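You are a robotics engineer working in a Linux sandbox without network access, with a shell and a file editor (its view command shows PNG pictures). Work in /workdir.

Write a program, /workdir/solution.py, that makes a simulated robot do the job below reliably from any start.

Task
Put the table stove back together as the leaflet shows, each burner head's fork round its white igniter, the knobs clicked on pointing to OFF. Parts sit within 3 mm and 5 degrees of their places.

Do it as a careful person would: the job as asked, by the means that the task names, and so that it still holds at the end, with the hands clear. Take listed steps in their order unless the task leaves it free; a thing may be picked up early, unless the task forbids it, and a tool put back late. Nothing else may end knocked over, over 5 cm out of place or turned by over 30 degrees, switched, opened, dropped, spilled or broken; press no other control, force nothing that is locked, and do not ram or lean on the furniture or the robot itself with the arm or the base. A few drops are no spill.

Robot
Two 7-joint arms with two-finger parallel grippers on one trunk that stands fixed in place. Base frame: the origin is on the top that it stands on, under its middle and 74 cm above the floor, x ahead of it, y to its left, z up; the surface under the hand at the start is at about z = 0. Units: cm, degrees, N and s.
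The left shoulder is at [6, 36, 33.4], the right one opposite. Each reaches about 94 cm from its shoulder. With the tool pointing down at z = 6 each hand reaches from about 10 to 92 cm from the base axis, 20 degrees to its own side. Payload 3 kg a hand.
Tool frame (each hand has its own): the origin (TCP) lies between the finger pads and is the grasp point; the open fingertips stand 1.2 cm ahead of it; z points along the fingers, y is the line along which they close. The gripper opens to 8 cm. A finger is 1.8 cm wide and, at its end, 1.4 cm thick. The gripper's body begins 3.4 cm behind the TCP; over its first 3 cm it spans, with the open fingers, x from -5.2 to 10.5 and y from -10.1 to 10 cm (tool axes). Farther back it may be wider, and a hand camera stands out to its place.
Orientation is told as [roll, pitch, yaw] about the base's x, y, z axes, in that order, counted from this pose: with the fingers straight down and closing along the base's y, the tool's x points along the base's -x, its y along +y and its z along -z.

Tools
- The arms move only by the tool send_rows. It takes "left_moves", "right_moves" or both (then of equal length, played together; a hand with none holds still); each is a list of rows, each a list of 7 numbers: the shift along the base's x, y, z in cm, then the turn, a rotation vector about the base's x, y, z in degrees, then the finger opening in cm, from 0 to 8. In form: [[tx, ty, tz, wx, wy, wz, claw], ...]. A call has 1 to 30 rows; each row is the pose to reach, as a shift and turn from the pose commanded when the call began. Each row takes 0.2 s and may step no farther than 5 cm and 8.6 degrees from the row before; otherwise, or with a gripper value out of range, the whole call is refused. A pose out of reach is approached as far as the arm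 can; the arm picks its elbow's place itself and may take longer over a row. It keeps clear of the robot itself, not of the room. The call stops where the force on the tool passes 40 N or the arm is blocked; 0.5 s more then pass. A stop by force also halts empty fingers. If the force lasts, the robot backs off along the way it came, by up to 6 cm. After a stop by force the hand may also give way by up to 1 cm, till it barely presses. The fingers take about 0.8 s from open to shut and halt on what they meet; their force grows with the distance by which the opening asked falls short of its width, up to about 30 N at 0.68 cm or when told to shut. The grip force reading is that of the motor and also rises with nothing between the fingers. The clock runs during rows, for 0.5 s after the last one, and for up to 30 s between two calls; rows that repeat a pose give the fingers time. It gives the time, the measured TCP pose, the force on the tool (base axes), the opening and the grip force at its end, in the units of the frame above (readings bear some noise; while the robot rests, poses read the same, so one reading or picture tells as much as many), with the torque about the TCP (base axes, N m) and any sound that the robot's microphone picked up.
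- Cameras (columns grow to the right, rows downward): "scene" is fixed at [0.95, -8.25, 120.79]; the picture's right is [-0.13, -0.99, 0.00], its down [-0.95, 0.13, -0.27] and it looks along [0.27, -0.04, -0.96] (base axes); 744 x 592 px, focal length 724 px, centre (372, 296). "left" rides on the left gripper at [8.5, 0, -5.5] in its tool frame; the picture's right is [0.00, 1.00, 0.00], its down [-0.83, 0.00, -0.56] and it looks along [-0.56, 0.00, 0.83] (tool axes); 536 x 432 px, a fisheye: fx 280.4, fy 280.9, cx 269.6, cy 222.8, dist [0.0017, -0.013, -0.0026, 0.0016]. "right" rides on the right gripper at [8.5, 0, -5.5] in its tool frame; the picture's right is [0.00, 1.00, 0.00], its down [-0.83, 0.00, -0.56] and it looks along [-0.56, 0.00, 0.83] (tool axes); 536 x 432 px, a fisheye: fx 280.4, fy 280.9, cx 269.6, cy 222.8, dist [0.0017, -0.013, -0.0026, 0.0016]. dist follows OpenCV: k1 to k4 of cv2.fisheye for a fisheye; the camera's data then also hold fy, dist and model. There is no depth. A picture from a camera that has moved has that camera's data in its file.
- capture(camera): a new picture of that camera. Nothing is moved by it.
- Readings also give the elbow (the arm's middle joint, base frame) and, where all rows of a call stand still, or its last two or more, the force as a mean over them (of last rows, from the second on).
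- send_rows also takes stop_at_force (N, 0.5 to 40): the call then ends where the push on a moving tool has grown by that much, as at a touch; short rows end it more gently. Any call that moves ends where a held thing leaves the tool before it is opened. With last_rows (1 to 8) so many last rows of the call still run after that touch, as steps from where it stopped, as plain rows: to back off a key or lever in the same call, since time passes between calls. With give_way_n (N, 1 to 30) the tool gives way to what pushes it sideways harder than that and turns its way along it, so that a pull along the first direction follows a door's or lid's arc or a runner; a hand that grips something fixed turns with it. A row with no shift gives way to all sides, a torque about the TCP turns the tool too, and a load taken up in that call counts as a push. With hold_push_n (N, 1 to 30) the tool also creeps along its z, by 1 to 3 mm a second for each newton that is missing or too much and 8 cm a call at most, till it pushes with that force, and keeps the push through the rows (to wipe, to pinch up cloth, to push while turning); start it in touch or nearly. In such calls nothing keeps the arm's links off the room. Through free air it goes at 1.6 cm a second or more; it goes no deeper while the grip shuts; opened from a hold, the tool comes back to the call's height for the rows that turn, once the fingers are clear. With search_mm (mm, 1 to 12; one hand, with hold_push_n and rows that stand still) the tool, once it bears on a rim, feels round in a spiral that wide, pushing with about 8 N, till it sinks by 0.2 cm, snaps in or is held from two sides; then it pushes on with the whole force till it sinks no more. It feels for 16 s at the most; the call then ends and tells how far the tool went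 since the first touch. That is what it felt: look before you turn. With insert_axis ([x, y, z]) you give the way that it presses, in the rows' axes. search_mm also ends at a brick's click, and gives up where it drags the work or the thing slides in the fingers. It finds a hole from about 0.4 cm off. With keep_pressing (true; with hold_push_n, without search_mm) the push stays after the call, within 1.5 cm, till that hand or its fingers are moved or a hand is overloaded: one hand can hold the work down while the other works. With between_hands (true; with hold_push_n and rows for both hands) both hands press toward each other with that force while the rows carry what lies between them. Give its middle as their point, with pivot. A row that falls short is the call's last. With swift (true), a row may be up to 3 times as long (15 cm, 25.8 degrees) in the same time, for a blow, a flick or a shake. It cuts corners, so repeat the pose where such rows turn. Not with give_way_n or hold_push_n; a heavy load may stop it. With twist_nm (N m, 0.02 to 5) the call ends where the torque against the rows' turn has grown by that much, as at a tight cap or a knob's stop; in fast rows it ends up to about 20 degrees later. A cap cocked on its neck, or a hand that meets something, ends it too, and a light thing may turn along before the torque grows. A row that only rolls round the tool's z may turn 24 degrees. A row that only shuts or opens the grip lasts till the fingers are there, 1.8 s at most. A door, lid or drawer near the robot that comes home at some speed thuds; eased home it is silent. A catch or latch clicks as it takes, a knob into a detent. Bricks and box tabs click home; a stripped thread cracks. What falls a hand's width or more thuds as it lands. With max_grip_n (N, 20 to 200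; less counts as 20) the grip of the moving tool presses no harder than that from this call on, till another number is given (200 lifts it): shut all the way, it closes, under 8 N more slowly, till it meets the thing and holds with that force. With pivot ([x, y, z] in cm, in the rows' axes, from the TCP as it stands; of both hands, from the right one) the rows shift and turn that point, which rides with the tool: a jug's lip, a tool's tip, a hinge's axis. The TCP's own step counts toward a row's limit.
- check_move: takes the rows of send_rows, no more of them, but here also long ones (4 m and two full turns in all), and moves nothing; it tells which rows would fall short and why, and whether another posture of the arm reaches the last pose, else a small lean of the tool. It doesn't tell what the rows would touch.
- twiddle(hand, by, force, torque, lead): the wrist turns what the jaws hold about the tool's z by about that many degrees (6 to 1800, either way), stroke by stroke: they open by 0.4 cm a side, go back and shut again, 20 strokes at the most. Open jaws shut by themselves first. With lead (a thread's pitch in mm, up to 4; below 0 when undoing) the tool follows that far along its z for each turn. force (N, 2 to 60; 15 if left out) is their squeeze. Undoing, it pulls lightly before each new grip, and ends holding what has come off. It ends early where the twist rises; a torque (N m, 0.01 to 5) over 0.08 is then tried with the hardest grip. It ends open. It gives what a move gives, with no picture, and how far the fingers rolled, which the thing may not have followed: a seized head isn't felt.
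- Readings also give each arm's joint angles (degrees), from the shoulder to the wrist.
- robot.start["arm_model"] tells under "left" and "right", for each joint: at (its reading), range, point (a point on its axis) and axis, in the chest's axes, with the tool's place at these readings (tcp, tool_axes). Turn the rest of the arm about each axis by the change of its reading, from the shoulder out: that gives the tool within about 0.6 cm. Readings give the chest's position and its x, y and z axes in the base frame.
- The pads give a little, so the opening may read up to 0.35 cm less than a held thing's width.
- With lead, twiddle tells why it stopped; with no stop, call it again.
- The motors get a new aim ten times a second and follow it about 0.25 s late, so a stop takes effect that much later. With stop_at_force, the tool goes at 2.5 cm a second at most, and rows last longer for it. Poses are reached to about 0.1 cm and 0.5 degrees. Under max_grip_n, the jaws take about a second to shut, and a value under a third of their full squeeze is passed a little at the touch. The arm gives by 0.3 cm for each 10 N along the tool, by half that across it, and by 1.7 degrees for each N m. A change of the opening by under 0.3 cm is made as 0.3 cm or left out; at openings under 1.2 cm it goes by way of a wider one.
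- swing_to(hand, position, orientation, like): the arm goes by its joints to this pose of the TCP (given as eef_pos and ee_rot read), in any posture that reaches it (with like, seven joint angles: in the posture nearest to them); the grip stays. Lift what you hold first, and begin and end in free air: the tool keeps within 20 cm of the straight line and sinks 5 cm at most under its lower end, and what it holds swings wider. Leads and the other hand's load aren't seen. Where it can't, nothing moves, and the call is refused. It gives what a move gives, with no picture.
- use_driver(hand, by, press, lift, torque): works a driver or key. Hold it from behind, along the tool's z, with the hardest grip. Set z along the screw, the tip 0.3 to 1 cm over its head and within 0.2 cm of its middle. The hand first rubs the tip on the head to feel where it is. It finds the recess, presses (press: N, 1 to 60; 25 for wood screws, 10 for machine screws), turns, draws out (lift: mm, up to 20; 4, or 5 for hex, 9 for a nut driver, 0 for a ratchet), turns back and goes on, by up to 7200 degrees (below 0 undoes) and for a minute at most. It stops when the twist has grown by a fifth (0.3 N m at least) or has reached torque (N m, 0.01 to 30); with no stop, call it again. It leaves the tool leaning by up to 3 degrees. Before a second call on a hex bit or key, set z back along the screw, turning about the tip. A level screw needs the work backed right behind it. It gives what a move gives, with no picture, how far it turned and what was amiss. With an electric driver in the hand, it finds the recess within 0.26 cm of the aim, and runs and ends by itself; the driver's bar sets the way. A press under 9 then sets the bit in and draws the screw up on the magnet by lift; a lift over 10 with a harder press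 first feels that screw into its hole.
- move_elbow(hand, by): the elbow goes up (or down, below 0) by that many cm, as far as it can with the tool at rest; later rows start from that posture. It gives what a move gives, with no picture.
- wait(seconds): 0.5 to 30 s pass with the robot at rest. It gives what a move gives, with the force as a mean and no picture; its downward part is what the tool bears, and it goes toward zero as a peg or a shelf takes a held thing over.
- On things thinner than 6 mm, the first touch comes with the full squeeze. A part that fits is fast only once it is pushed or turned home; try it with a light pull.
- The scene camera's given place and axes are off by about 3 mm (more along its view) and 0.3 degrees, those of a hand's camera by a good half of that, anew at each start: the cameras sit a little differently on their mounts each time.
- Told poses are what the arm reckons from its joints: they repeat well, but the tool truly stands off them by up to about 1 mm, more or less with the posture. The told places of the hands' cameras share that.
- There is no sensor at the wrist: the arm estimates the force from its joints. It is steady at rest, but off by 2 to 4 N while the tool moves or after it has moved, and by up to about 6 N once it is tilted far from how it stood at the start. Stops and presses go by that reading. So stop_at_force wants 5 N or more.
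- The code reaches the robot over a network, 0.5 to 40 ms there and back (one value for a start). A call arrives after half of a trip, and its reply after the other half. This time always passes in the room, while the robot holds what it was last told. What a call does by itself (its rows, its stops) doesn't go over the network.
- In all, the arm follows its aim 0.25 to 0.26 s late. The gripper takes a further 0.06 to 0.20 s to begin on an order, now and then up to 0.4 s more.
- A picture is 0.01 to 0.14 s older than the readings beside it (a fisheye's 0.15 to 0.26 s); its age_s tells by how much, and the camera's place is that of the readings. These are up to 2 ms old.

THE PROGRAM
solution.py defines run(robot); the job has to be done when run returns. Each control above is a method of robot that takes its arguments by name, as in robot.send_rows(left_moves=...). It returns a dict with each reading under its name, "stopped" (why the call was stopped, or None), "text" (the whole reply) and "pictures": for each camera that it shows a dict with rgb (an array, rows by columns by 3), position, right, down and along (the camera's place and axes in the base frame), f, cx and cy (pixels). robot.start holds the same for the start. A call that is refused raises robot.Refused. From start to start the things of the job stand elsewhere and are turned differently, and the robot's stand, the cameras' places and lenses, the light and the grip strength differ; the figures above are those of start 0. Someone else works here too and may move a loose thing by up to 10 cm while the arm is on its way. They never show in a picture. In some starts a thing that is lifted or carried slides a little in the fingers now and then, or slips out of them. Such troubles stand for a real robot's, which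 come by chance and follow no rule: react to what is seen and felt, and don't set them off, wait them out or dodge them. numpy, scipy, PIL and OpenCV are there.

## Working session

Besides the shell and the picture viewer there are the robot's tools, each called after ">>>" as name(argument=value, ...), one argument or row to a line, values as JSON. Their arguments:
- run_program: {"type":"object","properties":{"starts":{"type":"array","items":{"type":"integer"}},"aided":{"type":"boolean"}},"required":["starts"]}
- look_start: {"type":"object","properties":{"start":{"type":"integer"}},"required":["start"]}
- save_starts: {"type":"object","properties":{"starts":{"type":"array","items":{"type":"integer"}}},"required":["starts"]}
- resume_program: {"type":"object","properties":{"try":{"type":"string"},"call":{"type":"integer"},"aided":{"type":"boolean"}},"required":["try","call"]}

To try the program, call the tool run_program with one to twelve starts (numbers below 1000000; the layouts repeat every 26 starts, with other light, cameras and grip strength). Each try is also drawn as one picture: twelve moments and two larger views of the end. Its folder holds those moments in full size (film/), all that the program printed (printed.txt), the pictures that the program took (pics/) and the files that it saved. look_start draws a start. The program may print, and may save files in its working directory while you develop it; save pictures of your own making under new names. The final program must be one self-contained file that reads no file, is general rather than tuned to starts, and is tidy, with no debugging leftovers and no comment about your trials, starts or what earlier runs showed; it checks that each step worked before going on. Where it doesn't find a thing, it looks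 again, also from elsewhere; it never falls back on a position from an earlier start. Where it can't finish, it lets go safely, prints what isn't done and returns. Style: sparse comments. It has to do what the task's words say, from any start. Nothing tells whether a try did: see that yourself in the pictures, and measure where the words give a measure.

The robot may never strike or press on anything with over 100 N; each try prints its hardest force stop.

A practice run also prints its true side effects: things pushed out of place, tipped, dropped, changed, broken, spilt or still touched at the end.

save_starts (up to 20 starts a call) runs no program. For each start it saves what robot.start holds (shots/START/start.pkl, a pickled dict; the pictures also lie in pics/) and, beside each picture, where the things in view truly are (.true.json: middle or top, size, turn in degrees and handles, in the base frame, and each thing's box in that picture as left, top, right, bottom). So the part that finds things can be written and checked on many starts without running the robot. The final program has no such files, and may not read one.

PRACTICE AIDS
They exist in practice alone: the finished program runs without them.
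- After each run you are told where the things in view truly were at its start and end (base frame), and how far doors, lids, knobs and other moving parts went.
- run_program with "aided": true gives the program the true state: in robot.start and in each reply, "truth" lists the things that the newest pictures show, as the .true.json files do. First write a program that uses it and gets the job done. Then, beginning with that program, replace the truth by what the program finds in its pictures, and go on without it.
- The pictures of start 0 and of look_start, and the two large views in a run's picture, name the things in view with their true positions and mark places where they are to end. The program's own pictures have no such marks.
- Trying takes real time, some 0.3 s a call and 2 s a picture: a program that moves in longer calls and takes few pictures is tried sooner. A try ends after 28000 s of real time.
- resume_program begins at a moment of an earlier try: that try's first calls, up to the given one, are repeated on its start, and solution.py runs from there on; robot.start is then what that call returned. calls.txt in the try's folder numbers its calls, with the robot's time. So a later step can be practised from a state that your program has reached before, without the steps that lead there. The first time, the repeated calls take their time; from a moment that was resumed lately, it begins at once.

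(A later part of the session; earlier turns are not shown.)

>>> run_program(
  starts=[1057,1058,1059,1060,1061,1062,1063,1064,1065,1066,1067,1068],
)

```text
start 1057: the program ran to its end; ended at 686 s after 439 calls; force stops 0; side effects: none; picture: runs/045_start1057/film.png
truly, at the start (base frame, cm): table stove middle [43.8, 1.2, 4.0], turned -89.0 degrees; large drip pan middle [22.9, 33.4, 0.7], turned 23.0 degrees; large burner head middle [25.4, 48.2, 0.9], turned -26.0 degrees; large flame crown middle [24.4, -11.2, 0.6], turned -62.0 degrees; large burner cap middle [58.6, 54.2, 0.7], turned -83.0 degrees; large pan support middle [49.3, 38.8, 2.6], turned -67.0 degrees; small drip pan middle [18.3, -27.1, 0.7], turned -2.0 degrees; small burner head middle [30.8, -28.7, 0.9], turned 32.0 degrees; small flame crown middle [23.4, 10.4, 0.6], turned 108.0 degrees; small burner cap middle [53.5, -49.7, 0.7], turned -127.0 degrees; small pan support middle [44.9, -34.1, 2.6], turned -39.0 degrees; coffee pot ring middle [12.3, 7.4, 0.6], turned 155.0 degrees; gas knob middle [12.4, 16.4, 1.4], turned 74.0 degrees; gas knob middle [12.0, -4.5, 1.4], turned -57.0 degrees; leaflet middle [67.5, 1.4, 13.3], turned -90.0 degrees
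truly, at the end (base frame, cm): table stove middle [43.8, 1.2, 4.0], turned -89.0 degrees; large drip pan middle [44.9, 11.0, 6.7], turned -89.0 degrees; large burner head middle [45.7, 10.9, 7.2], turned -90.0 degrees; large flame crown middle [45.0, 10.9, 8.2], turned -1.0 degrees; large burner cap middle [45.0, 10.8, 8.9], turned -130.0 degrees; large pan support middle [45.0, 10.8, 8.6], turned -179.0 degrees; small drip pan middle [45.2, -9.1, 6.7], turned -88.0 degrees; small burner head middle [45.9, -9.1, 7.2], turned -89.0 degrees; small flame crown middle [45.3, -9.0, 8.2], turned 124.0 degrees; small burner cap middle [45.3, -9.0, 8.9], turned -111.0 degrees; small pan support middle [45.2, -9.1, 8.6], turned -179.0 degrees; coffee pot ring middle [45.2, -9.0, 11.1], turned 111.0 degrees; gas knob middle [35.0, 4.7, 7.5], turned -89.0 degrees; gas knob middle [35.1, -2.5, 7.5], turned -89.0 degrees
Trying again: the gas knob has to be taken another way.
The stove is together.

start 1058: the program ran to its end; ended at 753 s after 458 calls; force stops 0; side effects: none; picture: runs/045_start1058/film.png
truly, at the start (base frame, cm): table stove middle [43.0, -0.3, 4.0], turned -92.0 degrees; large drip pan middle [25.6, 31.3, 0.7], turned -150.0 degrees; large burner head middle [42.6, 49.4, 0.9], turned 73.0 degrees; large flame crown middle [13.3, -19.3, 0.6], turned -60.0 degrees; large burner cap middle [18.9, 46.7, 0.7], turned -92.0 degrees; large pan support middle [46.9, 34.7, 2.6], turned -99.0 degrees; small drip pan middle [38.4, -33.8, 0.7], turned 83.0 degrees; small burner head middle [42.0, -50.2, 0.9], turned -86.0 degrees; small flame crown middle [25.8, 16.9, 0.6], turned 175.0 degrees; small burner cap middle [22.2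, -18.9, 0.7], turned -128.0 degrees; small pan support middle [56.2, -30.6, 2.6], turned -72.0 degrees; coffee pot ring middle [22.2, 8.8, 0.6], turned 5.0 degrees; gas knob middle [14.1, 12.6, 1.4], turned -98.0 degrees; gas knob middle [9.1, 0.7, 1.4], turned -106.0 degrees; leaflet middle [67.4, 2.0, 13.3], turned -90.0 degrees
truly, at the end (base frame, cm): table stove middle [43.0, -0.3, 4.0], turned -92.0 degrees; large drip pan middle [44.5, 9.4, 6.7], turned -91.0 degrees; large burner head middle [45.2, 9.4, 7.2], turned -91.0 degrees; large flame crown middle [44.5, 9.4, 8.2], turned 28.0 degrees; large burner cap middle [44.5, 9.4, 8.9], turned -19.0 degrees; large pan support middle [44.6, 9.4, 8.6], turned -91.0 degrees; small drip pan middle [43.9, -10.6, 6.7], turned -92.0 degrees; small burner head middle [44.7, -10.7, 7.2], turned -92.0 degrees; small flame crown middle [44.0, -10.6, 8.2], turned 143.0 degrees; small burner cap middle [43.9, -10.6, 8.9], turned -85.0 degrees; small pan support middle [44.1, -10.6, 8.6], turned -2.0 degrees; coffee pot ring middle [44.0, -10.6, 11.1], turned -132.0 degrees; gas knob middle [34.2, -3.6, 7.5], turned -92.0 degrees; gas knob middle [34.4, 3.6, 7.5], turned -91.0 degrees
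Trying again: the small burner head has to be taken another way.
Trying again: the gas knob has to be taken another way.
The stove is together.

start 1059: the program ran to its end; ended at 746 s after 447 calls; force stops 0; side effects: none; picture: runs/045_start1059/film.png
truly, at the start (base frame, cm): table stove middle [43.2, -8.2, 4.0], turned -88.0 degrees; large drip pan middle [31.0, 24.0, 0.7], turned -167.0 degrees; large burner head middle [25.8, 38.4, 0.9], turned -60.0 degrees; large flame crown middle [23.8, -3.0, 0.6], turned -100.0 degrees; large burner cap middle [43.6, 41.8, 0.7], turned 8.0 degrees; large pan support middle [55.6, 22.6, 2.6], turned -87.0 degrees; small drip pan middle [26.8, -40.0, 0.7], turned 149.0 degrees; small burner head middle [12.9, -48.9, 0.9], turned 28.0 degrees; small flame crown middle [16.9, -21.8, 0.6], turned 133.0 degrees; small burner cap middle [38.6, -48.7, 0.7], turned 109.0 degrees; small pan support middle [52.6, -38.9, 2.6], turned 154.0 degrees; coffee pot ring middle [8.2, -16.4, 0.6], turned -168.0 degrees; gas knob middle [23.2, 7.3, 1.4], turned 1.0 degrees; gas knob middle [16.2, 5.5, 1.4], turned 103.0 degrees; leaflet middle [67.4, -8.0, 13.3], turned -90.0 degrees
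truly, at the end (base frame, cm): table stove middle [43.2, -8.2, 4.0], turned -88.0 degrees; large drip pan middle [44.1, 1.6, 6.7], turned -88.0 degrees; large burner head middle [44.8, 1.6, 7.2], turned -88.0 degrees; large flame crown middle [44.2, 1.5, 8.2], turned -83.0 degrees; large burner cap middle [44.2, 1.5, 8.9], turned -65.0 degrees; large pan support middle [44.3, 1.6, 8.6], turned -178.0 degrees; small drip pan middle [44.8, -18.5, 6.7], turned -88.0 degrees; small burner head middle [45.6, -18.4, 7.2], turned -88.0 degrees; small flame crown middle [44.9, -18.4, 8.2], turned 150.0 degrees; small burner cap middle [44.8, -18.5, 8.9], turned -129.0 degrees; small pan support middle [45.0, -18.4, 8.6], turned -178.0 degrees; coffee pot ring middle [45.0, -18.5, 11.1], turned 165.0 degrees; gas knob middle [34.4, -4.9, 7.5], turned -88.0 degrees; gas knob middle [34.6, -12.1, 7.5], turned -88.0 degrees
Trying again: the large pan support slipped out of the fingers.
The stove is together.

start 1060: the program ran to its end; ended at 644 s after 398 calls; force stops 0; side effects: none; picture: runs/045_start1060/film.png
truly, at the start (base frame, cm): table stove middle [34.7, 7.5, 4.0], turned -92.0 degrees; large drip pan middle [21.7, 41.4, 0.7], turned 161.0 degrees; large burner head middle [30.9, 57.6, 0.9], turned -126.0 degrees; large flame crown middle [14.4, -7.3, 0.6], turned 168.0 degrees; large burner cap middle [55.8, 49.1, 0.7], turned -177.0 degrees; large pan support middle [42.2, 37.0, 2.6], turned -94.0 degrees; small drip pan middle [21.4, -25.3, 0.7], turned -174.0 degrees; small burner head middle [24.6, -40.1, 0.9], turned 105.0 degrees; small flame crown middle [17.0, 24.0, 0.6], turned 17.0 degrees; small burner cap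 middle [36.0, -34.1, 0.7], turned 162.0 degrees; small pan support middle [38.7, -21.4, 2.6], turned 174.0 degrees; coffee pot ring middle [17.1, 3.1, 0.6], turned 159.0 degrees; gas knob middle [17.1, 15.6, 1.4], turned 71.0 degrees; gas knob middle [6.3, 10.8, 1.4], turned 97.0 degrees; leaflet middle [60.1, 3.3, 13.3], turned -88.0 degrees
truly, at the end (base frame, cm): table stove middle [34.7, 7.5, 4.0], turned -92.0 degrees; large drip pan middle [36.2, 17.1, 6.7], turned -92.0 degrees; large burner head middle [36.9, 17.1, 7.2], turned -91.0 degrees; large flame crown middle [36.3, 17.1, 8.2], turned 121.0 degrees; large burner cap middle [36.4, 17.2, 8.9], turned 61.0 degrees; large pan support middle [36.3, 17.0, 8.6], turned 178.0 degrees; small drip pan middle [35.7, -2.9, 6.7], turned -92.0 degrees; small burner head middle [36.2, -2.9, 7.2], turned -91.0 degrees; small flame crown middle [35.6, -3.0, 8.2], turned -74.0 degrees; small burner cap middle [35.6, -3.0, 8.9], turned 160.0 degrees; small pan support middle [35.7, -2.9, 8.6], turned 88.0 degrees; coffee pot ring middle [35.7, -2.9, 11.1], turned 173.0 degrees; gas knob middle [26.0, 11.3, 7.5], turned -92.0 degrees; gas knob middle [25.8, 4.1, 7.5], turned -92.0 degrees
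The stove is together.

start 1061: the program ran to its end; ended at 783 s after 502 calls; force stops 0; side effects: none; picture: runs/045_start1061/film.png
truly, at the start (base frame, cm): table stove middle [43.6, -16.6, 4.0], turned -88.0 degrees; large drip pan middle [20.1, 10.5, 0.7], turned 144.0 degrees; large burner head middle [42.2, 33.6, 0.9], turned -9.0 degrees; large flame crown middle [24.9, -26.3, 0.6], turned -65.0 degrees; large burner cap middle [34.4, 11.3, 0.7], turned -173.0 degrees; large pan support middle [47.0, 13.8, 2.6], turned -90.0 degrees; small drip pan middle [38.2, -50.7, 0.7], turned -179.0 degrees; small burner head middle [45.1, -69.6, 0.9], turned 128.0 degrees; small flame crown middle [21.9, -7.6, 0.6], turned -143.0 degrees; small burner cap middle [46.7, -62.2, 0.7], turned -98.0 degrees; small pan support middle [54.7, -48.1, 2.6], turned -5.0 degrees; coffee pot ring middle [12.4, -8.9, 0.6], turned 117.0 degrees; gas knob middle [32.6, -40.5, 1.4], turned 65.0 degrees; gas knob middle [17.5, -41.2, 1.4], turned -66.0 degrees; leaflet middle [67.6, -16.8, 13.3], turned -90.0 degrees
truly, at the end (base frame, cm): table stove middle [43.6, -16.6, 4.0], turned -88.0 degrees; large drip pan middle [44.5, -6.7, 6.7], turned -89.0 degrees; large burner head middle [45.2, -6.8, 7.2], turned -89.0 degrees; large flame crown middle [44.5, -6.9, 8.2], turned -49.0 degrees; large burner cap middle [44.5, -6.9, 8.9], turned 173.0 degrees; large pan support middle [44.6, -6.9, 8.6], turned 2.0 degrees; small drip pan middle [45.2, -26.8, 6.7], turned -88.0 degrees; small burner head middle [45.7, -26.8, 7.2], turned -85.0 degrees; small flame crown middle [45.0, -26.8, 8.2], turned -96.0 degrees; small burner cap middle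 [45.1, -26.8, 8.9], turned -117.0 degrees; small pan support middle [45.1, -26.8, 8.6], turned 2.0 degrees; coffee pot ring middle [45.1, -26.9, 11.1], turned 133.0 degrees; gas knob middle [34.9, -20.4, 7.5], turned -89.0 degrees; gas knob middle [34.7, -13.2, 7.5], turned -88.0 degrees
Trying again: the small burner cap is no longer where it was.
Trying again: the gas knob has to be taken another way.
Trying again: the gas knob has to be taken another way.
The stove is together.

start 1062: the program ran to its end; ended at 1239 s after 633 calls; force stops 0; side effects: none; picture: runs/045_start1062/film.png
truly, at the start (base frame, cm): table stove middle [40.5, 0.2, 4.0], turned -92.0 degrees; large drip pan middle [32.9, 46.0, 0.7], turned -174.0 degrees; large burner head middle [6.0, 16.6, 0.9], turned 38.0 degrees; large flame crown middle [13.6, -3.8, 0.6], turned -129.0 degrees; large burner cap middle [46.3, 54.3, 0.7], turned -75.0 degrees; large pan support middle [54.4, 37.3, 2.6], turned -29.0 degrees; small drip pan middle [37.4, -28.0, 0.7], turned 0.0 degrees; small burner head middle [42.6, -38.7, 0.9], turned -113.0 degrees; small flame crown middle [39.3, 29.9, 0.6], turned -66.0 degrees; small burner cap middle [29.2, -40.5, 0.7], turned 19.0 degrees; small pan support middle [59.4, -34.6, 2.6], turned -46.0 degrees; coffee pot ring middle [18.6, 14.2, 0.6], turned -9.0 degrees; gas knob middle [20.5, 26.7, 1.4], turned -18.0 degrees; gas knob middle [20.1, -30.8, 1.4], turned -89.0 degrees; leaflet middle [67.3, 2.9, 13.3], turned -89.0 degrees
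truly, at the end (base frame, cm): table stove middle [40.5, 0.2, 4.0], turned -92.0 degrees; large drip pan middle [42.1, 9.8, 6.7], turned -92.0 degrees; large burner head middle [42.7, 9.8, 7.2], turned -91.0 degrees; large flame crown middle [42.1, 9.8, 8.2], turned 125.0 degrees; large burner cap middle [42.1, 9.8, 8.9], turned -92.0 degrees; large pan support middle [42.2, 9.7, 8.6], turned 178.0 degrees; small drip pan middle [41.4, -10.2, 6.7], turned -92.0 degrees; small burner head middle [42.2, -10.2, 7.2], turned -92.0 degrees; small flame crown middle [41.6, -10.2, 8.2], turned -163.0 degrees; small burner cap middle [41.6, -10.2, 8.9], turned -72.0 degrees; small pan support middle [41.4, -10.1, 8.6], turned 88.0 degrees; coffee pot ring middle [41.5, -10.1, 11.1], turned -146.0 degrees; gas knob middle [31.9, 4.1, 7.5], turned -92.0 degrees; gas knob middle [31.7, -3.1, 7.5], turned -92.0 degrees
Trying again: the large drip pan slipped out of the fingers.
Trying again: the large burner head slipped out of the fingers.
Trying again: the large pan support slipped out of the fingers.
Trying again: the small pan support slipped out of the fingers.
Trying again: the gas knob has to be taken another way.
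Trying again: the gas knob has to be taken another way.
The stove is together.

start 1063: the program ran to its end; ended at 699 s after 449 calls; force stops 0; side effects: none; picture: runs/045_start1063/film.png
truly, at the start (base frame, cm): table stove middle [41.3, 2.5, 4.0], turned -88.0 degrees; large drip pan middle [22.9, 32.7, 0.7], turned 93.0 degrees; large burner head middle [35.4, 38.2, 0.9], turned 89.0 degrees; large flame crown middle [20.1, 0.3, 0.6], turned -140.0 degrees; large burner cap middle [44.4, 53.8, 0.7], turned 131.0 degrees; large pan support middle [51.3, 35.1, 2.6], turned -76.0 degrees; small drip pan middle [24.8, -32.8, 0.7], turned 5.0 degrees; small burner head middle [32.5, -47.7, 0.9], turned 143.0 degrees; small flame crown middle [12.7, 10.6, 0.6], turned 130.0 degrees; small burner cap middle [48.2, -42.4, 0.7], turned 171.0 degrees; small pan support middle [43.1, -28.5, 2.6], turned -106.0 degrees; coffee pot ring middle [23.0, -9.5, 0.6], turned -9.0 degrees; gas knob middle [27.5, -22.5, 1.4], turned -111.0 degrees; gas knob middle [22.2, 9.6, 1.4], turned -36.0 degrees; leaflet middle [65.8, 2.6, 13.3], turned -90.0 degrees
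truly, at the end (base frame, cm): table stove middle [41.3, 2.5, 4.0], turned -88.0 degrees; large drip pan middle [42.2, 12.3, 6.7], turned -87.0 degrees; large burner head middle [42.9, 12.3, 7.2], turned -87.0 degrees; large flame crown middle [42.1, 12.3, 8.2], turned -153.0 degrees; large burner cap middle [42.1, 12.2, 8.9], turned 90.0 degrees; large pan support middle [42.2, 12.2, 8.6], turned -88.0 degrees; small drip pan middle [42.9, -7.8, 6.7], turned -88.0 degrees; small burner head middle [43.6, -7.8, 7.2], turned -88.0 degrees; small flame crown middle [43.0, -7.8, 8.2], turned 27.0 degrees; small burner cap middle [43.0, -7.8, 8.9], turned -172.0 degrees; small pan support middle [42.9, -7.8, 8.6], turned 2.0 degrees; coffee pot ring middle [42.9, -7.8, 11.1], turned -22.0 degrees; gas knob middle [32.7, -1.4, 7.5], turned -88.0 degrees; gas knob middle [32.4, 5.8, 7.5], turned -88.0 degrees
Trying again: the large drip pan slipped out of the fingers.
The stove is together.

start 1064: the program ran to its end; ended at 666 s after 433 calls; force stops 0; side effects: none; picture: runs/045_start1064/film.png
truly, at the start (base frame, cm): table stove middle [40.9, -20.5, 4.0], turned -93.0 degrees; large drip pan middle [15.6, 17.1, 0.7], turned 0.0 degrees; large burner head middle [51.3, 26.0, 0.9], turned -138.0 degrees; large flame crown middle [21.3, -63.0, 0.6], turned 126.0 degrees; large burner cap middle [60.9, 23.6, 0.7], turned 83.0 degrees; large pan support middle [47.4, 10.9, 2.6], turned -91.0 degrees; small drip pan middle [33.0, -50.5, 0.7], turned -176.0 degrees; small burner head middle [40.9, -71.8, 0.9], turned -141.0 degrees; small flame crown middle [20.2, -20.1, 0.6], turned -126.0 degrees; small burner cap middle [36.5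, -62.7, 0.7], turned 52.0 degrees; small pan support middle [53.6, -51.0, 2.6], turned -65.0 degrees; coffee pot ring middle [22.9, 0.0, 0.6], turned 77.0 degrees; gas knob middle [32.3, 6.1, 1.4], turned 117.0 degrees; gas knob middle [23.0, -35.5, 1.4], turned 146.0 degrees; leaflet middle [66.6, -17.8, 13.3], turned -89.0 degrees
truly, at the end (base frame, cm): table stove middle [40.9, -20.5, 4.0], turned -93.0 degrees; large drip pan middle [42.8, -10.9, 6.7], turned -93.0 degrees; large burner head middle [43.4, -10.9, 7.2], turned -94.0 degrees; large flame crown middle [42.8, -10.8, 8.2], turned 63.0 degrees; large burner cap middle [42.7, -10.8, 8.9], turned 35.0 degrees; large pan support middle [42.8, -10.9, 8.6], turned 87.0 degrees; small drip pan middle [41.5, -30.8, 6.7], turned -93.0 degrees; small burner head middle [42.2, -30.9, 7.2], turned -94.0 degrees; small flame crown middle [41.5, -30.9, 8.2], turned -99.0 degrees; small burner cap middle [41.5, -30.9, 8.9], turned 64.0 degrees; small pan support middle [41.5, -30.8, 8.6], turned -93.0 degrees; coffee pot ring middle [41.6, -30.8, 11.1], turned -31.0 degrees; gas knob middle [32.4, -16.4, 7.5], turned -94.0 degrees; gas knob middle [31.9, -23.5, 7.5], turned -93.0 degrees
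Trying again: the gas knob has to be taken another way.
The stove is together.

start 1065: the program ran to its end; ended at 613 s after 402 calls; force stops 0; side effects: none; picture: runs/045_start1065/film.png
truly, at the start (base frame, cm): table stove middle [41.8, 2.0, 4.0], turned -90.0 degrees; large drip pan middle [22.2, 32.4, 0.7], turned 37.0 degrees; large burner head middle [32.3, 48.1, 0.9], turned 50.0 degrees; large flame crown middle [15.7, -10.5, 0.6], turned 16.0 degrees; large burner cap middle [51.3, 55.0, 0.7], turned 27.0 degrees; large pan support middle [59.5, 36.1, 2.6], turned -47.0 degrees; small drip pan middle [56.5, -27.1, 0.7], turned -94.0 degrees; small burner head middle [33.3, -34.2, 0.9], turned 151.0 degrees; small flame crown middle [24.5, -6.8, 0.6], turned 4.0 degrees; small burner cap middle [38.0, -24.4, 0.7], turned 34.0 degrees; small pan support middle [56.5, -43.2, 2.6], turned 14.0 degrees; gas knob middle [25.7, 4.2, 1.4], turned 98.0 degrees; leaflet middle [66.1, 1.6, 13.3], turned -93.0 degrees
truly, at the end (base frame, cm): table stove middle [41.8, 2.0, 4.0], turned -90.0 degrees; large drip pan middle [43.1, 11.7, 6.7], turned -90.0 degrees; large burner head middle [43.7, 11.7, 7.2], turned -90.0 degrees; large flame crown middle [43.0, 11.7, 8.2], turned 121.0 degrees; large burner cap middle [43.0, 11.7, 8.9], turned -78.0 degrees; large pan support middle [43.1, 11.7, 8.6], turned 180.0 degrees; small drip pan middle [43.1, -8.3, 6.7], turned -91.0 degrees; small burner head middle [43.7, -8.3, 7.2], turned -90.0 degrees; small flame crown middle [43.1, -8.4, 8.2], turned 19.0 degrees; small burner cap middle [43.1, -8.4, 8.9], turned 50.0 degrees; small pan support middle [43.1, -8.3, 8.6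], turned 90.0 degrees; coffee pot ring middle [43.1, -8.3, 11.1], turned 77.0 degrees; gas knob middle [33.0, 5.6, 7.5], turned -90.0 degrees; gas knob middle [33.0, -1.6, 7.5], turned -90.0 degrees
The stove is together.

start 1066: the program ran to its end; ended at 667 s after 437 calls; force stops 0; side effects: none; picture: runs/045_start1066/film.png
truly, at the start (base frame, cm): table stove middle [42.4, -6.1, 4.0], turned -92.0 degrees; large drip pan middle [12.2, 17.1, 0.7], turned -132.0 degrees; large burner head middle [38.6, 41.6, 0.9], turned -65.0 degrees; large flame crown middle [45.0, -39.8, 0.6], turned -4.0 degrees; large burner cap middle [52.0, 36.7, 0.7], turned 11.0 degrees; large pan support middle [52.7, 23.4, 2.6], turned -174.0 degrees; small drip pan middle [28.1, -51.1, 0.7], turned 109.0 degrees; small burner head middle [57.1, -61.2, 0.9], turned 167.0 degrees; small flame crown middle [22.6, -20.2, 0.6], turned 88.0 degrees; small burner cap middle [49.0, -29.8, 0.7], turned 84.0 degrees; small pan support middle [63.3, -38.6, 2.6], turned -4.0 degrees; coffee pot ring middle [23.0, -29.6, 0.6], turned -96.0 degrees; gas knob middle [12.2, -12.2, 1.4], turned 127.0 degrees; gas knob middle [37.0, -36.2, 1.4], turned 57.0 degrees; leaflet middle [67.2, -7.9, 13.3], turned -91.0 degrees
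truly, at the end (base frame, cm): table stove middle [42.4, -6.1, 4.0], turned -92.0 degrees; large drip pan middle [44.0, 3.7, 6.7], turned -92.0 degrees; large burner head middle [44.8, 3.6, 7.2], turned -92.0 degrees; large flame crown middle [44.1, 3.6, 8.2], turned 144.0 degrees; large burner cap middle [44.1, 3.5, 8.9], turned -51.0 degrees; large pan support middle [44.0, 3.6, 8.6], turned 88.0 degrees; small drip pan middle [43.3, -16.4, 6.7], turned -93.0 degrees; small burner head middle [44.0, -16.4, 7.2], turned -91.0 degrees; small flame crown middle [43.3, -16.5, 8.2], turned 101.0 degrees; small burner cap middle [43.3, -16.5, 8.9], turned 113.0 degrees; small pan support middle [43.3, -16.4, 8.6], turned 88.0 degrees; coffee pot ring middle [43.3, -16.4, 11.1], turned -9.0 degrees; gas knob middle [33.8, -2.1, 7.5], turned -92.0 degrees; gas knob middle [33.5, -9.3, 7.5], turned -92.0 degrees
Trying again: the large burner head is no longer where it was.
The stove is together.

start 1067: the program ran to its end; ended at 728 s after 479 calls; force stops 0; side effects: none; picture: runs/045_start1067/film.png
truly, at the start (base frame, cm): table stove middle [41.8, 2.0, 4.0], turned -90.0 degrees; large drip pan middle [28.9, 33.3, 0.7], turned 108.0 degrees; large burner head middle [28.2, 52.2, 0.9], turned 56.0 degrees; large flame crown middle [24.4, -2.2, 0.6], turned -178.0 degrees; large burner cap middle [47.0, 53.1, 0.7], turned -171.0 degrees; large pan support middle [50.3, 34.7, 2.6], turned -104.0 degrees; small drip pan middle [29.9, -27.9, 0.7], turned -122.0 degrees; small burner head middle [36.5, -51.2, 0.9], turned 96.0 degrees; small flame crown middle [14.1, 9.2, 0.6], turned 151.0 degrees; small burner cap middle [39.0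, -43.0, 0.7], turned -84.0 degrees; small pan support middle [54.4, -35.9, 2.6], turned 112.0 degrees; coffee pot ring middle [12.4, -7.0, 0.6], turned 160.0 degrees; gas knob middle [22.4, 14.9, 1.4], turned -124.0 degrees; gas knob middle [17.7, -16.6, 1.4], turned -20.0 degrees; leaflet middle [65.8, -0.7, 13.3], turned -88.0 degrees
truly, at the end (base frame, cm): table stove middle [41.7, 2.0, 4.0], turned -90.0 degrees; large drip pan middle [43.0, 11.7, 6.7], turned -91.0 degrees; large burner head middle [43.7, 11.7, 7.2], turned -90.0 degrees; large flame crown middle [43.0, 11.7, 8.2], turned -162.0 degrees; large burner cap middle [43.0, 11.7, 8.9], turned 39.0 degrees; large pan support middle [43.1, 11.7, 8.6], turned -90.0 degrees; small drip pan middle [42.9, -8.4, 6.7], turned -90.0 degrees; small burner head middle [43.7, -8.3, 7.2], turned -90.0 degrees; small flame crown middle [43.0, -8.3, 8.2], turned 47.0 degrees; small burner cap middle [43.0, -8.3, 8.9], turned -24.0 degrees; small pan support middle [43.0, -8.2, 8.6], turned -180.0 degrees; coffee pot ring middle [43.1, -8.3, 11.1], turned -95.0 degrees; gas knob middle [33.0, 5.6, 7.5], turned -90.0 degrees; gas knob middle [33.0, -1.6, 7.5], turned -90.0 degrees
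Trying again: the small burner head has to be taken another way.
Trying again: the gas knob is no longer where it was.
The stove is together.

start 1068: the program ran to its end; ended at 740 s after 457 calls; force stops 0; side effects: none; picture: runs/045_start1068/film.png
truly, at the start (base frame, cm): table stove middle [41.8, 2.0, 4.0], turned -90.0 degrees; large drip pan middle [21.6, 34.4, 0.7], turned -126.0 degrees; large flame crown middle [14.6, -16.7, 0.6], turned -91.0 degrees; large burner cap middle [52.7, 48.4, 0.7], turned 17.0 degrees; large pan support middle [41.3, 32.9, 2.6], turned -89.0 degrees; small drip pan middle [31.9, -33.4, 0.7], turned -13.0 degrees; small burner head middle [43.6, -21.6, 0.9], turned 78.0 degrees; small flame crown middle [16.2, 12.8, 0.6], turned 117.0 degrees; small burner cap middle [57.9, -43.0, 0.7], turned 137.0 degrees; small pan support middle [61.0, -30.0, 2.6], turned 2.0 degrees; coffee pot ring middle [24.4, -7.4, 0.6], turned 87.0 degrees; gas knob middle [23.0, 10.3, 1.4], turned 58.0 degrees; gas knob middle [29.7, -22.6, 1.4], turned -57.0 degrees; leaflet middle [66.1, 6.0, 13.3], turned -88.0 degrees
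truly, at the end (base frame, cm): table stove middle [41.8, 2.0, 4.0], turned -90.0 degrees; large drip pan middle [42.9, 11.7, 6.7], turned -89.0 degrees; large burner head middle [43.7, 11.6, 7.2], turned -90.0 degrees; large flame crown middle [43.1, 11.6, 8.2], turned -63.0 degrees; large burner cap middle [43.1, 11.6, 8.9], turned 47.0 degrees; large pan support middle [43.0, 11.7, 8.6], turned -180.0 degrees; small drip pan middle [43.0, -8.3, 6.7], turned -90.0 degrees; small burner head middle [43.7, -8.4, 7.2], turned -90.0 degrees; small flame crown middle [43.0, -8.4, 8.2], turned 57.0 degrees; small burner cap middle [43.1, -8.4, 8.9], turned -178.0 degrees; small pan support middle [43.1, -8.3, 8.6], turned 90.0 degrees; coffee pot ring middle [43.0, -8.3, 11.1], turned 103.0 degrees; gas knob middle [33.0, 5.6, 7.5], turned -90.0 degrees; gas knob middle [33.0, -1.6, 7.5], turned -90.0 degrees
Trying again: the small burner head has to be taken another way.
Trying again: the small pan support slipped out of the fingers.
The stove is together.
```

```bash
cmp /workdir/solution.py /tmp/solution_v5.py && echo SAME_AS_RUN; cmp /workdir/solution.py /workdir/runs/045_start1057/solution.py && echo SAME_AS_TRY; cat /workdir/dev/meas.py; python3 /workdir/dev/meas.py <<'EOF'
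1057:43.8 1.2 -89,44.9 11.0 -89,45.7 10.9 -90,45.0 10.9,45.0 10.8,45.0 10.8 -179,45.2 -9.1 -88,45.9 -9.1 -89,45.3 -9.0,45.3 -9.0,45.2 -9.1 -179,45.2 -9.0,35.0 4.7 -89,35.1 -2.5 -89
1058:43.0 -0.3 -92,44.5 9.4 -91,45.2 9.4 -91,44.5 9.4,44.5 9.4,44.6 9.4 -91,43.9 -10.6 -92,44.7 -10.7 -92,44.0 -10.6,43.9 -10.6,44.1 -10.6 -2,44.0 -10.6,34.2 -3.6 -92,34.4 3.6 -91
1059:43.2 -8.2 -88,44.1 1.6 -88,44.8 1.6 -88,44.2 1.5,44.2 1.5,44.3 1.6 -178,44.8 -18.5 -88,45.6 -18.4 -88,44.9 -18.4,44.8 -18.5,45.0 -18.4 -178,45.0 -18.5,34.4 -4.9 -88,34.6 -12.1 -88
1060:34.7 7.5 -92,36.2 17.1 -92,36.9 17.1 -91,36.3 17.1,36.4 17.2,36.3 17.0 178,35.7 -2.9 -92,36.2 -2.9 -91,35.6 -3.0,35.6 -3.0,35.7 -2.9 88,35.7 -2.9,26.0 11.3 -92,25.8 4.1 -92
1061:43.6 -16.6 -88,44.5 -6.7 -89,45.2 -6.8 -89,44.5 -6.9,44.5 -6.9,44.6 -6.9 2,45.2 -26.8 -88,45.7 -26.8 -85,45.0 -26.8,45.1 -26.8,45.1 -26.8 2,45.1 -26.9,34.9 -20.4 -89,34.7 -13.2 -88
1062:40.5 0.2 -92,42.1 9.8 -92,42.7 9.8 -91,42.1 9.8,42.1 9.8,42.2 9.7 178,41.4 -10.2 -92,42.2 -10.2 -92,41.6 -10.2,41.6 -10.2,41.4 -10.1 88,41.5 -10.1,31.9 4.1 -92,31.7 -3.1 -92
1063:41.3 2.5 -88,42.2 12.3 -87,42.9 12.3 -87,42.1 12.3,42.1 12.2,42.2 12.2 -88,42.9 -7.8 -88,43.6 -7.8 -88,43.0 -7.8,43.0 -7.8,42.9 -7.8 2,42.9 -7.8,32.7 -1.4 -88,32.4 5.8 -88
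1064:40.9 -20.5 -93,42.8 -10.9 -93,43.4 -10.9 -94,42.8 -10.8,42.7 -10.8,42.8 -10.9 87,41.5 -30.8 -93,42.2 -30.9 -94,41.5 -30.9,41.5 -30.9,41.5 -30.8 -93,41.6 -30.8,32.4 -16.4 -94,31.9 -23.5 -93
1065:41.8 2.0 -90,43.1 11.7 -90,43.7 11.7 -90,43.0 11.7,43.0 11.7,43.1 11.7 180,43.1 -8.3 -91,43.7 -8.3 -90,43.1 -8.4,43.1 -8.4,43.1 -8.3 90,43.1 -8.3,33.0 5.6 -90,33.0 -1.6 -90
1066:42.4 -6.1 -92,44.0 3.7 -92,44.8 3.6 -92,44.1 3.6,44.1 3.5,44.0 3.6 88,43.3 -16.4 -93,44.0 -16.4 -91,43.3 -16.5,43.3 -16.5,43.3 -16.4 88,43.3 -16.4,33.8 -2.1 -92,33.5 -9.3 -92
1067:41.7 2.0 -90,43.0 11.7 -91,43.7 11.7 -90,43.0 11.7,43.0 11.7,43.1 11.7 -90,42.9 -8.4 -90,43.7 -8.3 -90,43.0 -8.3,43.0 -8.3,43.0 -8.2 -180,43.1 -8.3,33.0 5.6 -90,33.0 -1.6 -90
1068:41.8 2.0 -90,42.9 11.7 -89,43.7 11.6 -90,43.1 11.6,43.1 11.6,43.0 11.7 -180,43.0 -8.3 -90,43.7 -8.4 -90,43.0 -8.4,43.1 -8.4,43.1 -8.3 90,43.0 -8.3,33.0 5.6 -90,33.0 -1.6 -90
EOF
```

```text
SAME_AS_RUN
SAME_AS_TRY
import sys, numpy as np
# per start: stove x y yaw | large pan head crown cap support | small pan head crown cap support | ring | knob knob  (x y and, where it matters, yaw)
N='pan head crown cap support pan head crown cap support ring knob knob'.split()
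for line in sys.stdin:
    if not line.strip(): continue
    s,rest=line.split(':'); f=[np.array(p.split(),float) for p in rest.split(',')]
    x,y,yaw=f[0]; a=np.radians(yaw+90); R=np.array([[np.cos(a),-np.sin(a)],[np.sin(a),np.cos(a)]]); worst=(0,''); wy=0
    for i,(n,p) in enumerate(zip(N,f[1:])):
        q=R.T@(p[:2]-(x,y))
        t=(-8.75,3.6*np.sign(q[1])) if n=='knob' else (1.25+0.65*(n=='head'),9.7 if i<5 else -10.3)
        worst=max(worst,(round(10*np.hypot(*(q-t)),1),n))
        if len(p)>2:
            per=90 if n=='support' else 360; wy=max(wy,abs((p[2]-yaw+per/2)%per-per/2))
    print(s,len(f)-1,'parts, worst offset mm',worst[0],worst[1],'worst turn',wy)
1057 13 parts, worst offset mm 1.7 support worst turn 1.0
1058 13 parts, worst offset mm 2.1 support worst turn 1.0
1059 13 parts, worst offset mm 2.0 support worst turn 0
1060 13 parts, worst offset mm 1.6 crown worst turn 1.0
1061 13 parts, worst offset mm 2.1 crown worst turn 3.0
1062 13 parts, worst offset mm 2.2 crown worst turn 1.0
1063 13 parts, worst offset mm 1.3 crown worst turn 1.0
1064 13 parts, worst offset mm 1.6 knob worst turn 1.0
1065 13 parts, worst offset mm 1.1 crown worst turn 1.0
1066 13 parts, worst offset mm 1.8 head worst turn 1.0
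1067 13 parts, worst offset mm 1.5 support worst turn 1.0
1068 13 parts, worst offset mm 1.5 pan worst turn 1.0
```

View /workdir/runs/045_start1062/film.png

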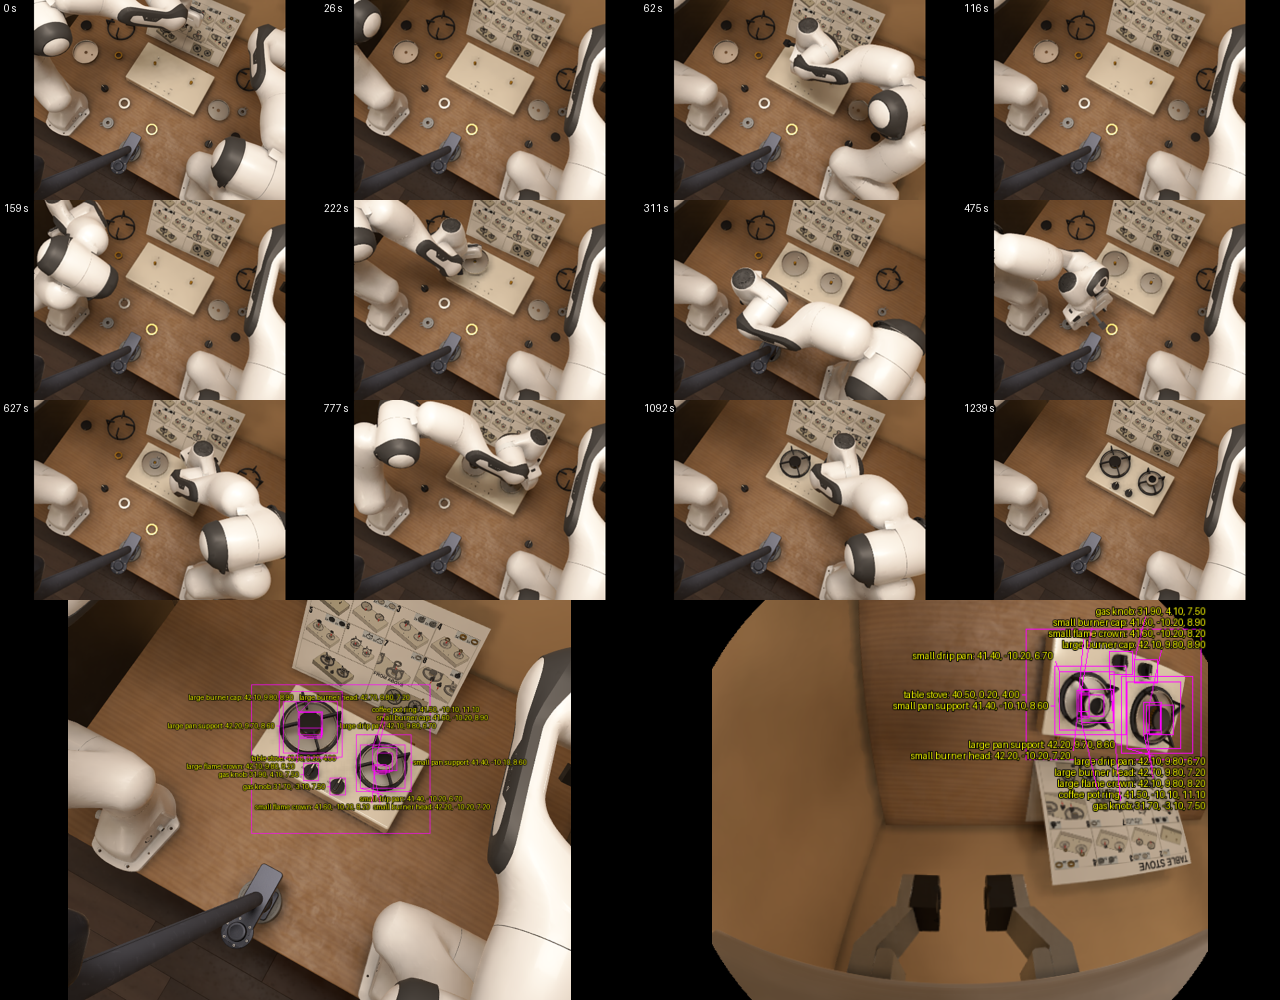

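```bash
cd /workdir; grep -n "^import\|^from" solution.py; echo ---; grep -n -i "open(\|truth\|pickle\|\.save\|imwrite\|np\.load\|debug\|TODO\|trial\|sleep" solution.py; echo ---; grep -n "print(" solution.py; echo ---; grep -n "#" solution.py | cut -c1-170; echo ---; grep -il "thud" runs/045_start10*/calls.txt runs/045_start10*/printed.txt; grep -c "slipped" runs/045_start10*/printed.txt; cmp solution.py /tmp/solution_v5.py && echo unchanged
```

```text
2:from functools import cache
3:from itertools import product
5:import cv2
6:import numpy as np
7:from scipy.optimize import linear_sum_assignment
8:from scipy.spatial.transform import Rotation
---
986:            trial = path.copy()
987:            trial[1:-1] -= np.linalg.solve(stiff + damping * np.eye(7 * n), pull.ravel()).reshape(n, 7)
988:            trial[1:-1] = np.clip(trial[1:-1], self.arm.low, self.arm.high)
989:            now = energy(trial)
992:            path, best, damping = (trial, now, damping / 2) if now < best else (path, best, damping * 5 + 0.1)
---
1586:                    print(f"Trying again: {trouble}.")
1610:                print(f"Trying again: {trouble}.")
1622:            print(f"Stopping: {trouble}.")
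1627:                print(f"Not parked: {trouble}.")
1629:        print("Not done: " + ", ".join(left) + "." if left else "The stove is together.")
---
24:# ---------------------------------------------------------------- geometry
103:# ---------------------------------------------------------------- shapes and their edges in pictures
419:# ---------------------------------------------------------------- the stove and its parts
420:# A part's frame has its origin under its middle and x towards its igniter hole, fork or pointer.
421:# The stove's frame has its origin on the table, x towards its back.
504:    # A finger right beside the igniter hole would hide it from the camera.
538:# ---------------------------------------------------------------- finding things
686:# ---------------------------------------------------------------- finding a part that has fallen
775:# ---------------------------------------------------------------- arms and room
781:# Balls (x, y, z, radius) that cover each link of the right arm; the left arm is its mirror image.
1101:# ---------------------------------------------------------------- the job
1119:    # ---- moving about
1161:    # ---- looking
1296:        if part.kind == "knob" and hand.gap < 1.5:  # the pads keep the fin in line
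1298:        if part.kind == "pan":  # while it stays put, each look counts as much as the igniter hole shows
1355:    # ---- planning
1462:    # ---- handling
---
runs/045_start1057/printed.txt:0
runs/045_start1058/printed.txt:0
runs/045_start1059/printed.txt:1
runs/045_start1060/printed.txt:0
runs/045_start1061/printed.txt:0
runs/045_start1062/printed.txt:4
runs/045_start1063/printed.txt:1
runs/045_start1064/printed.txt:0
runs/045_start1065/printed.txt:0
runs/045_start1066/printed.txt:0
runs/045_start1067/printed.txt:0
runs/045_start1068/printed.txt:1
unchanged
```

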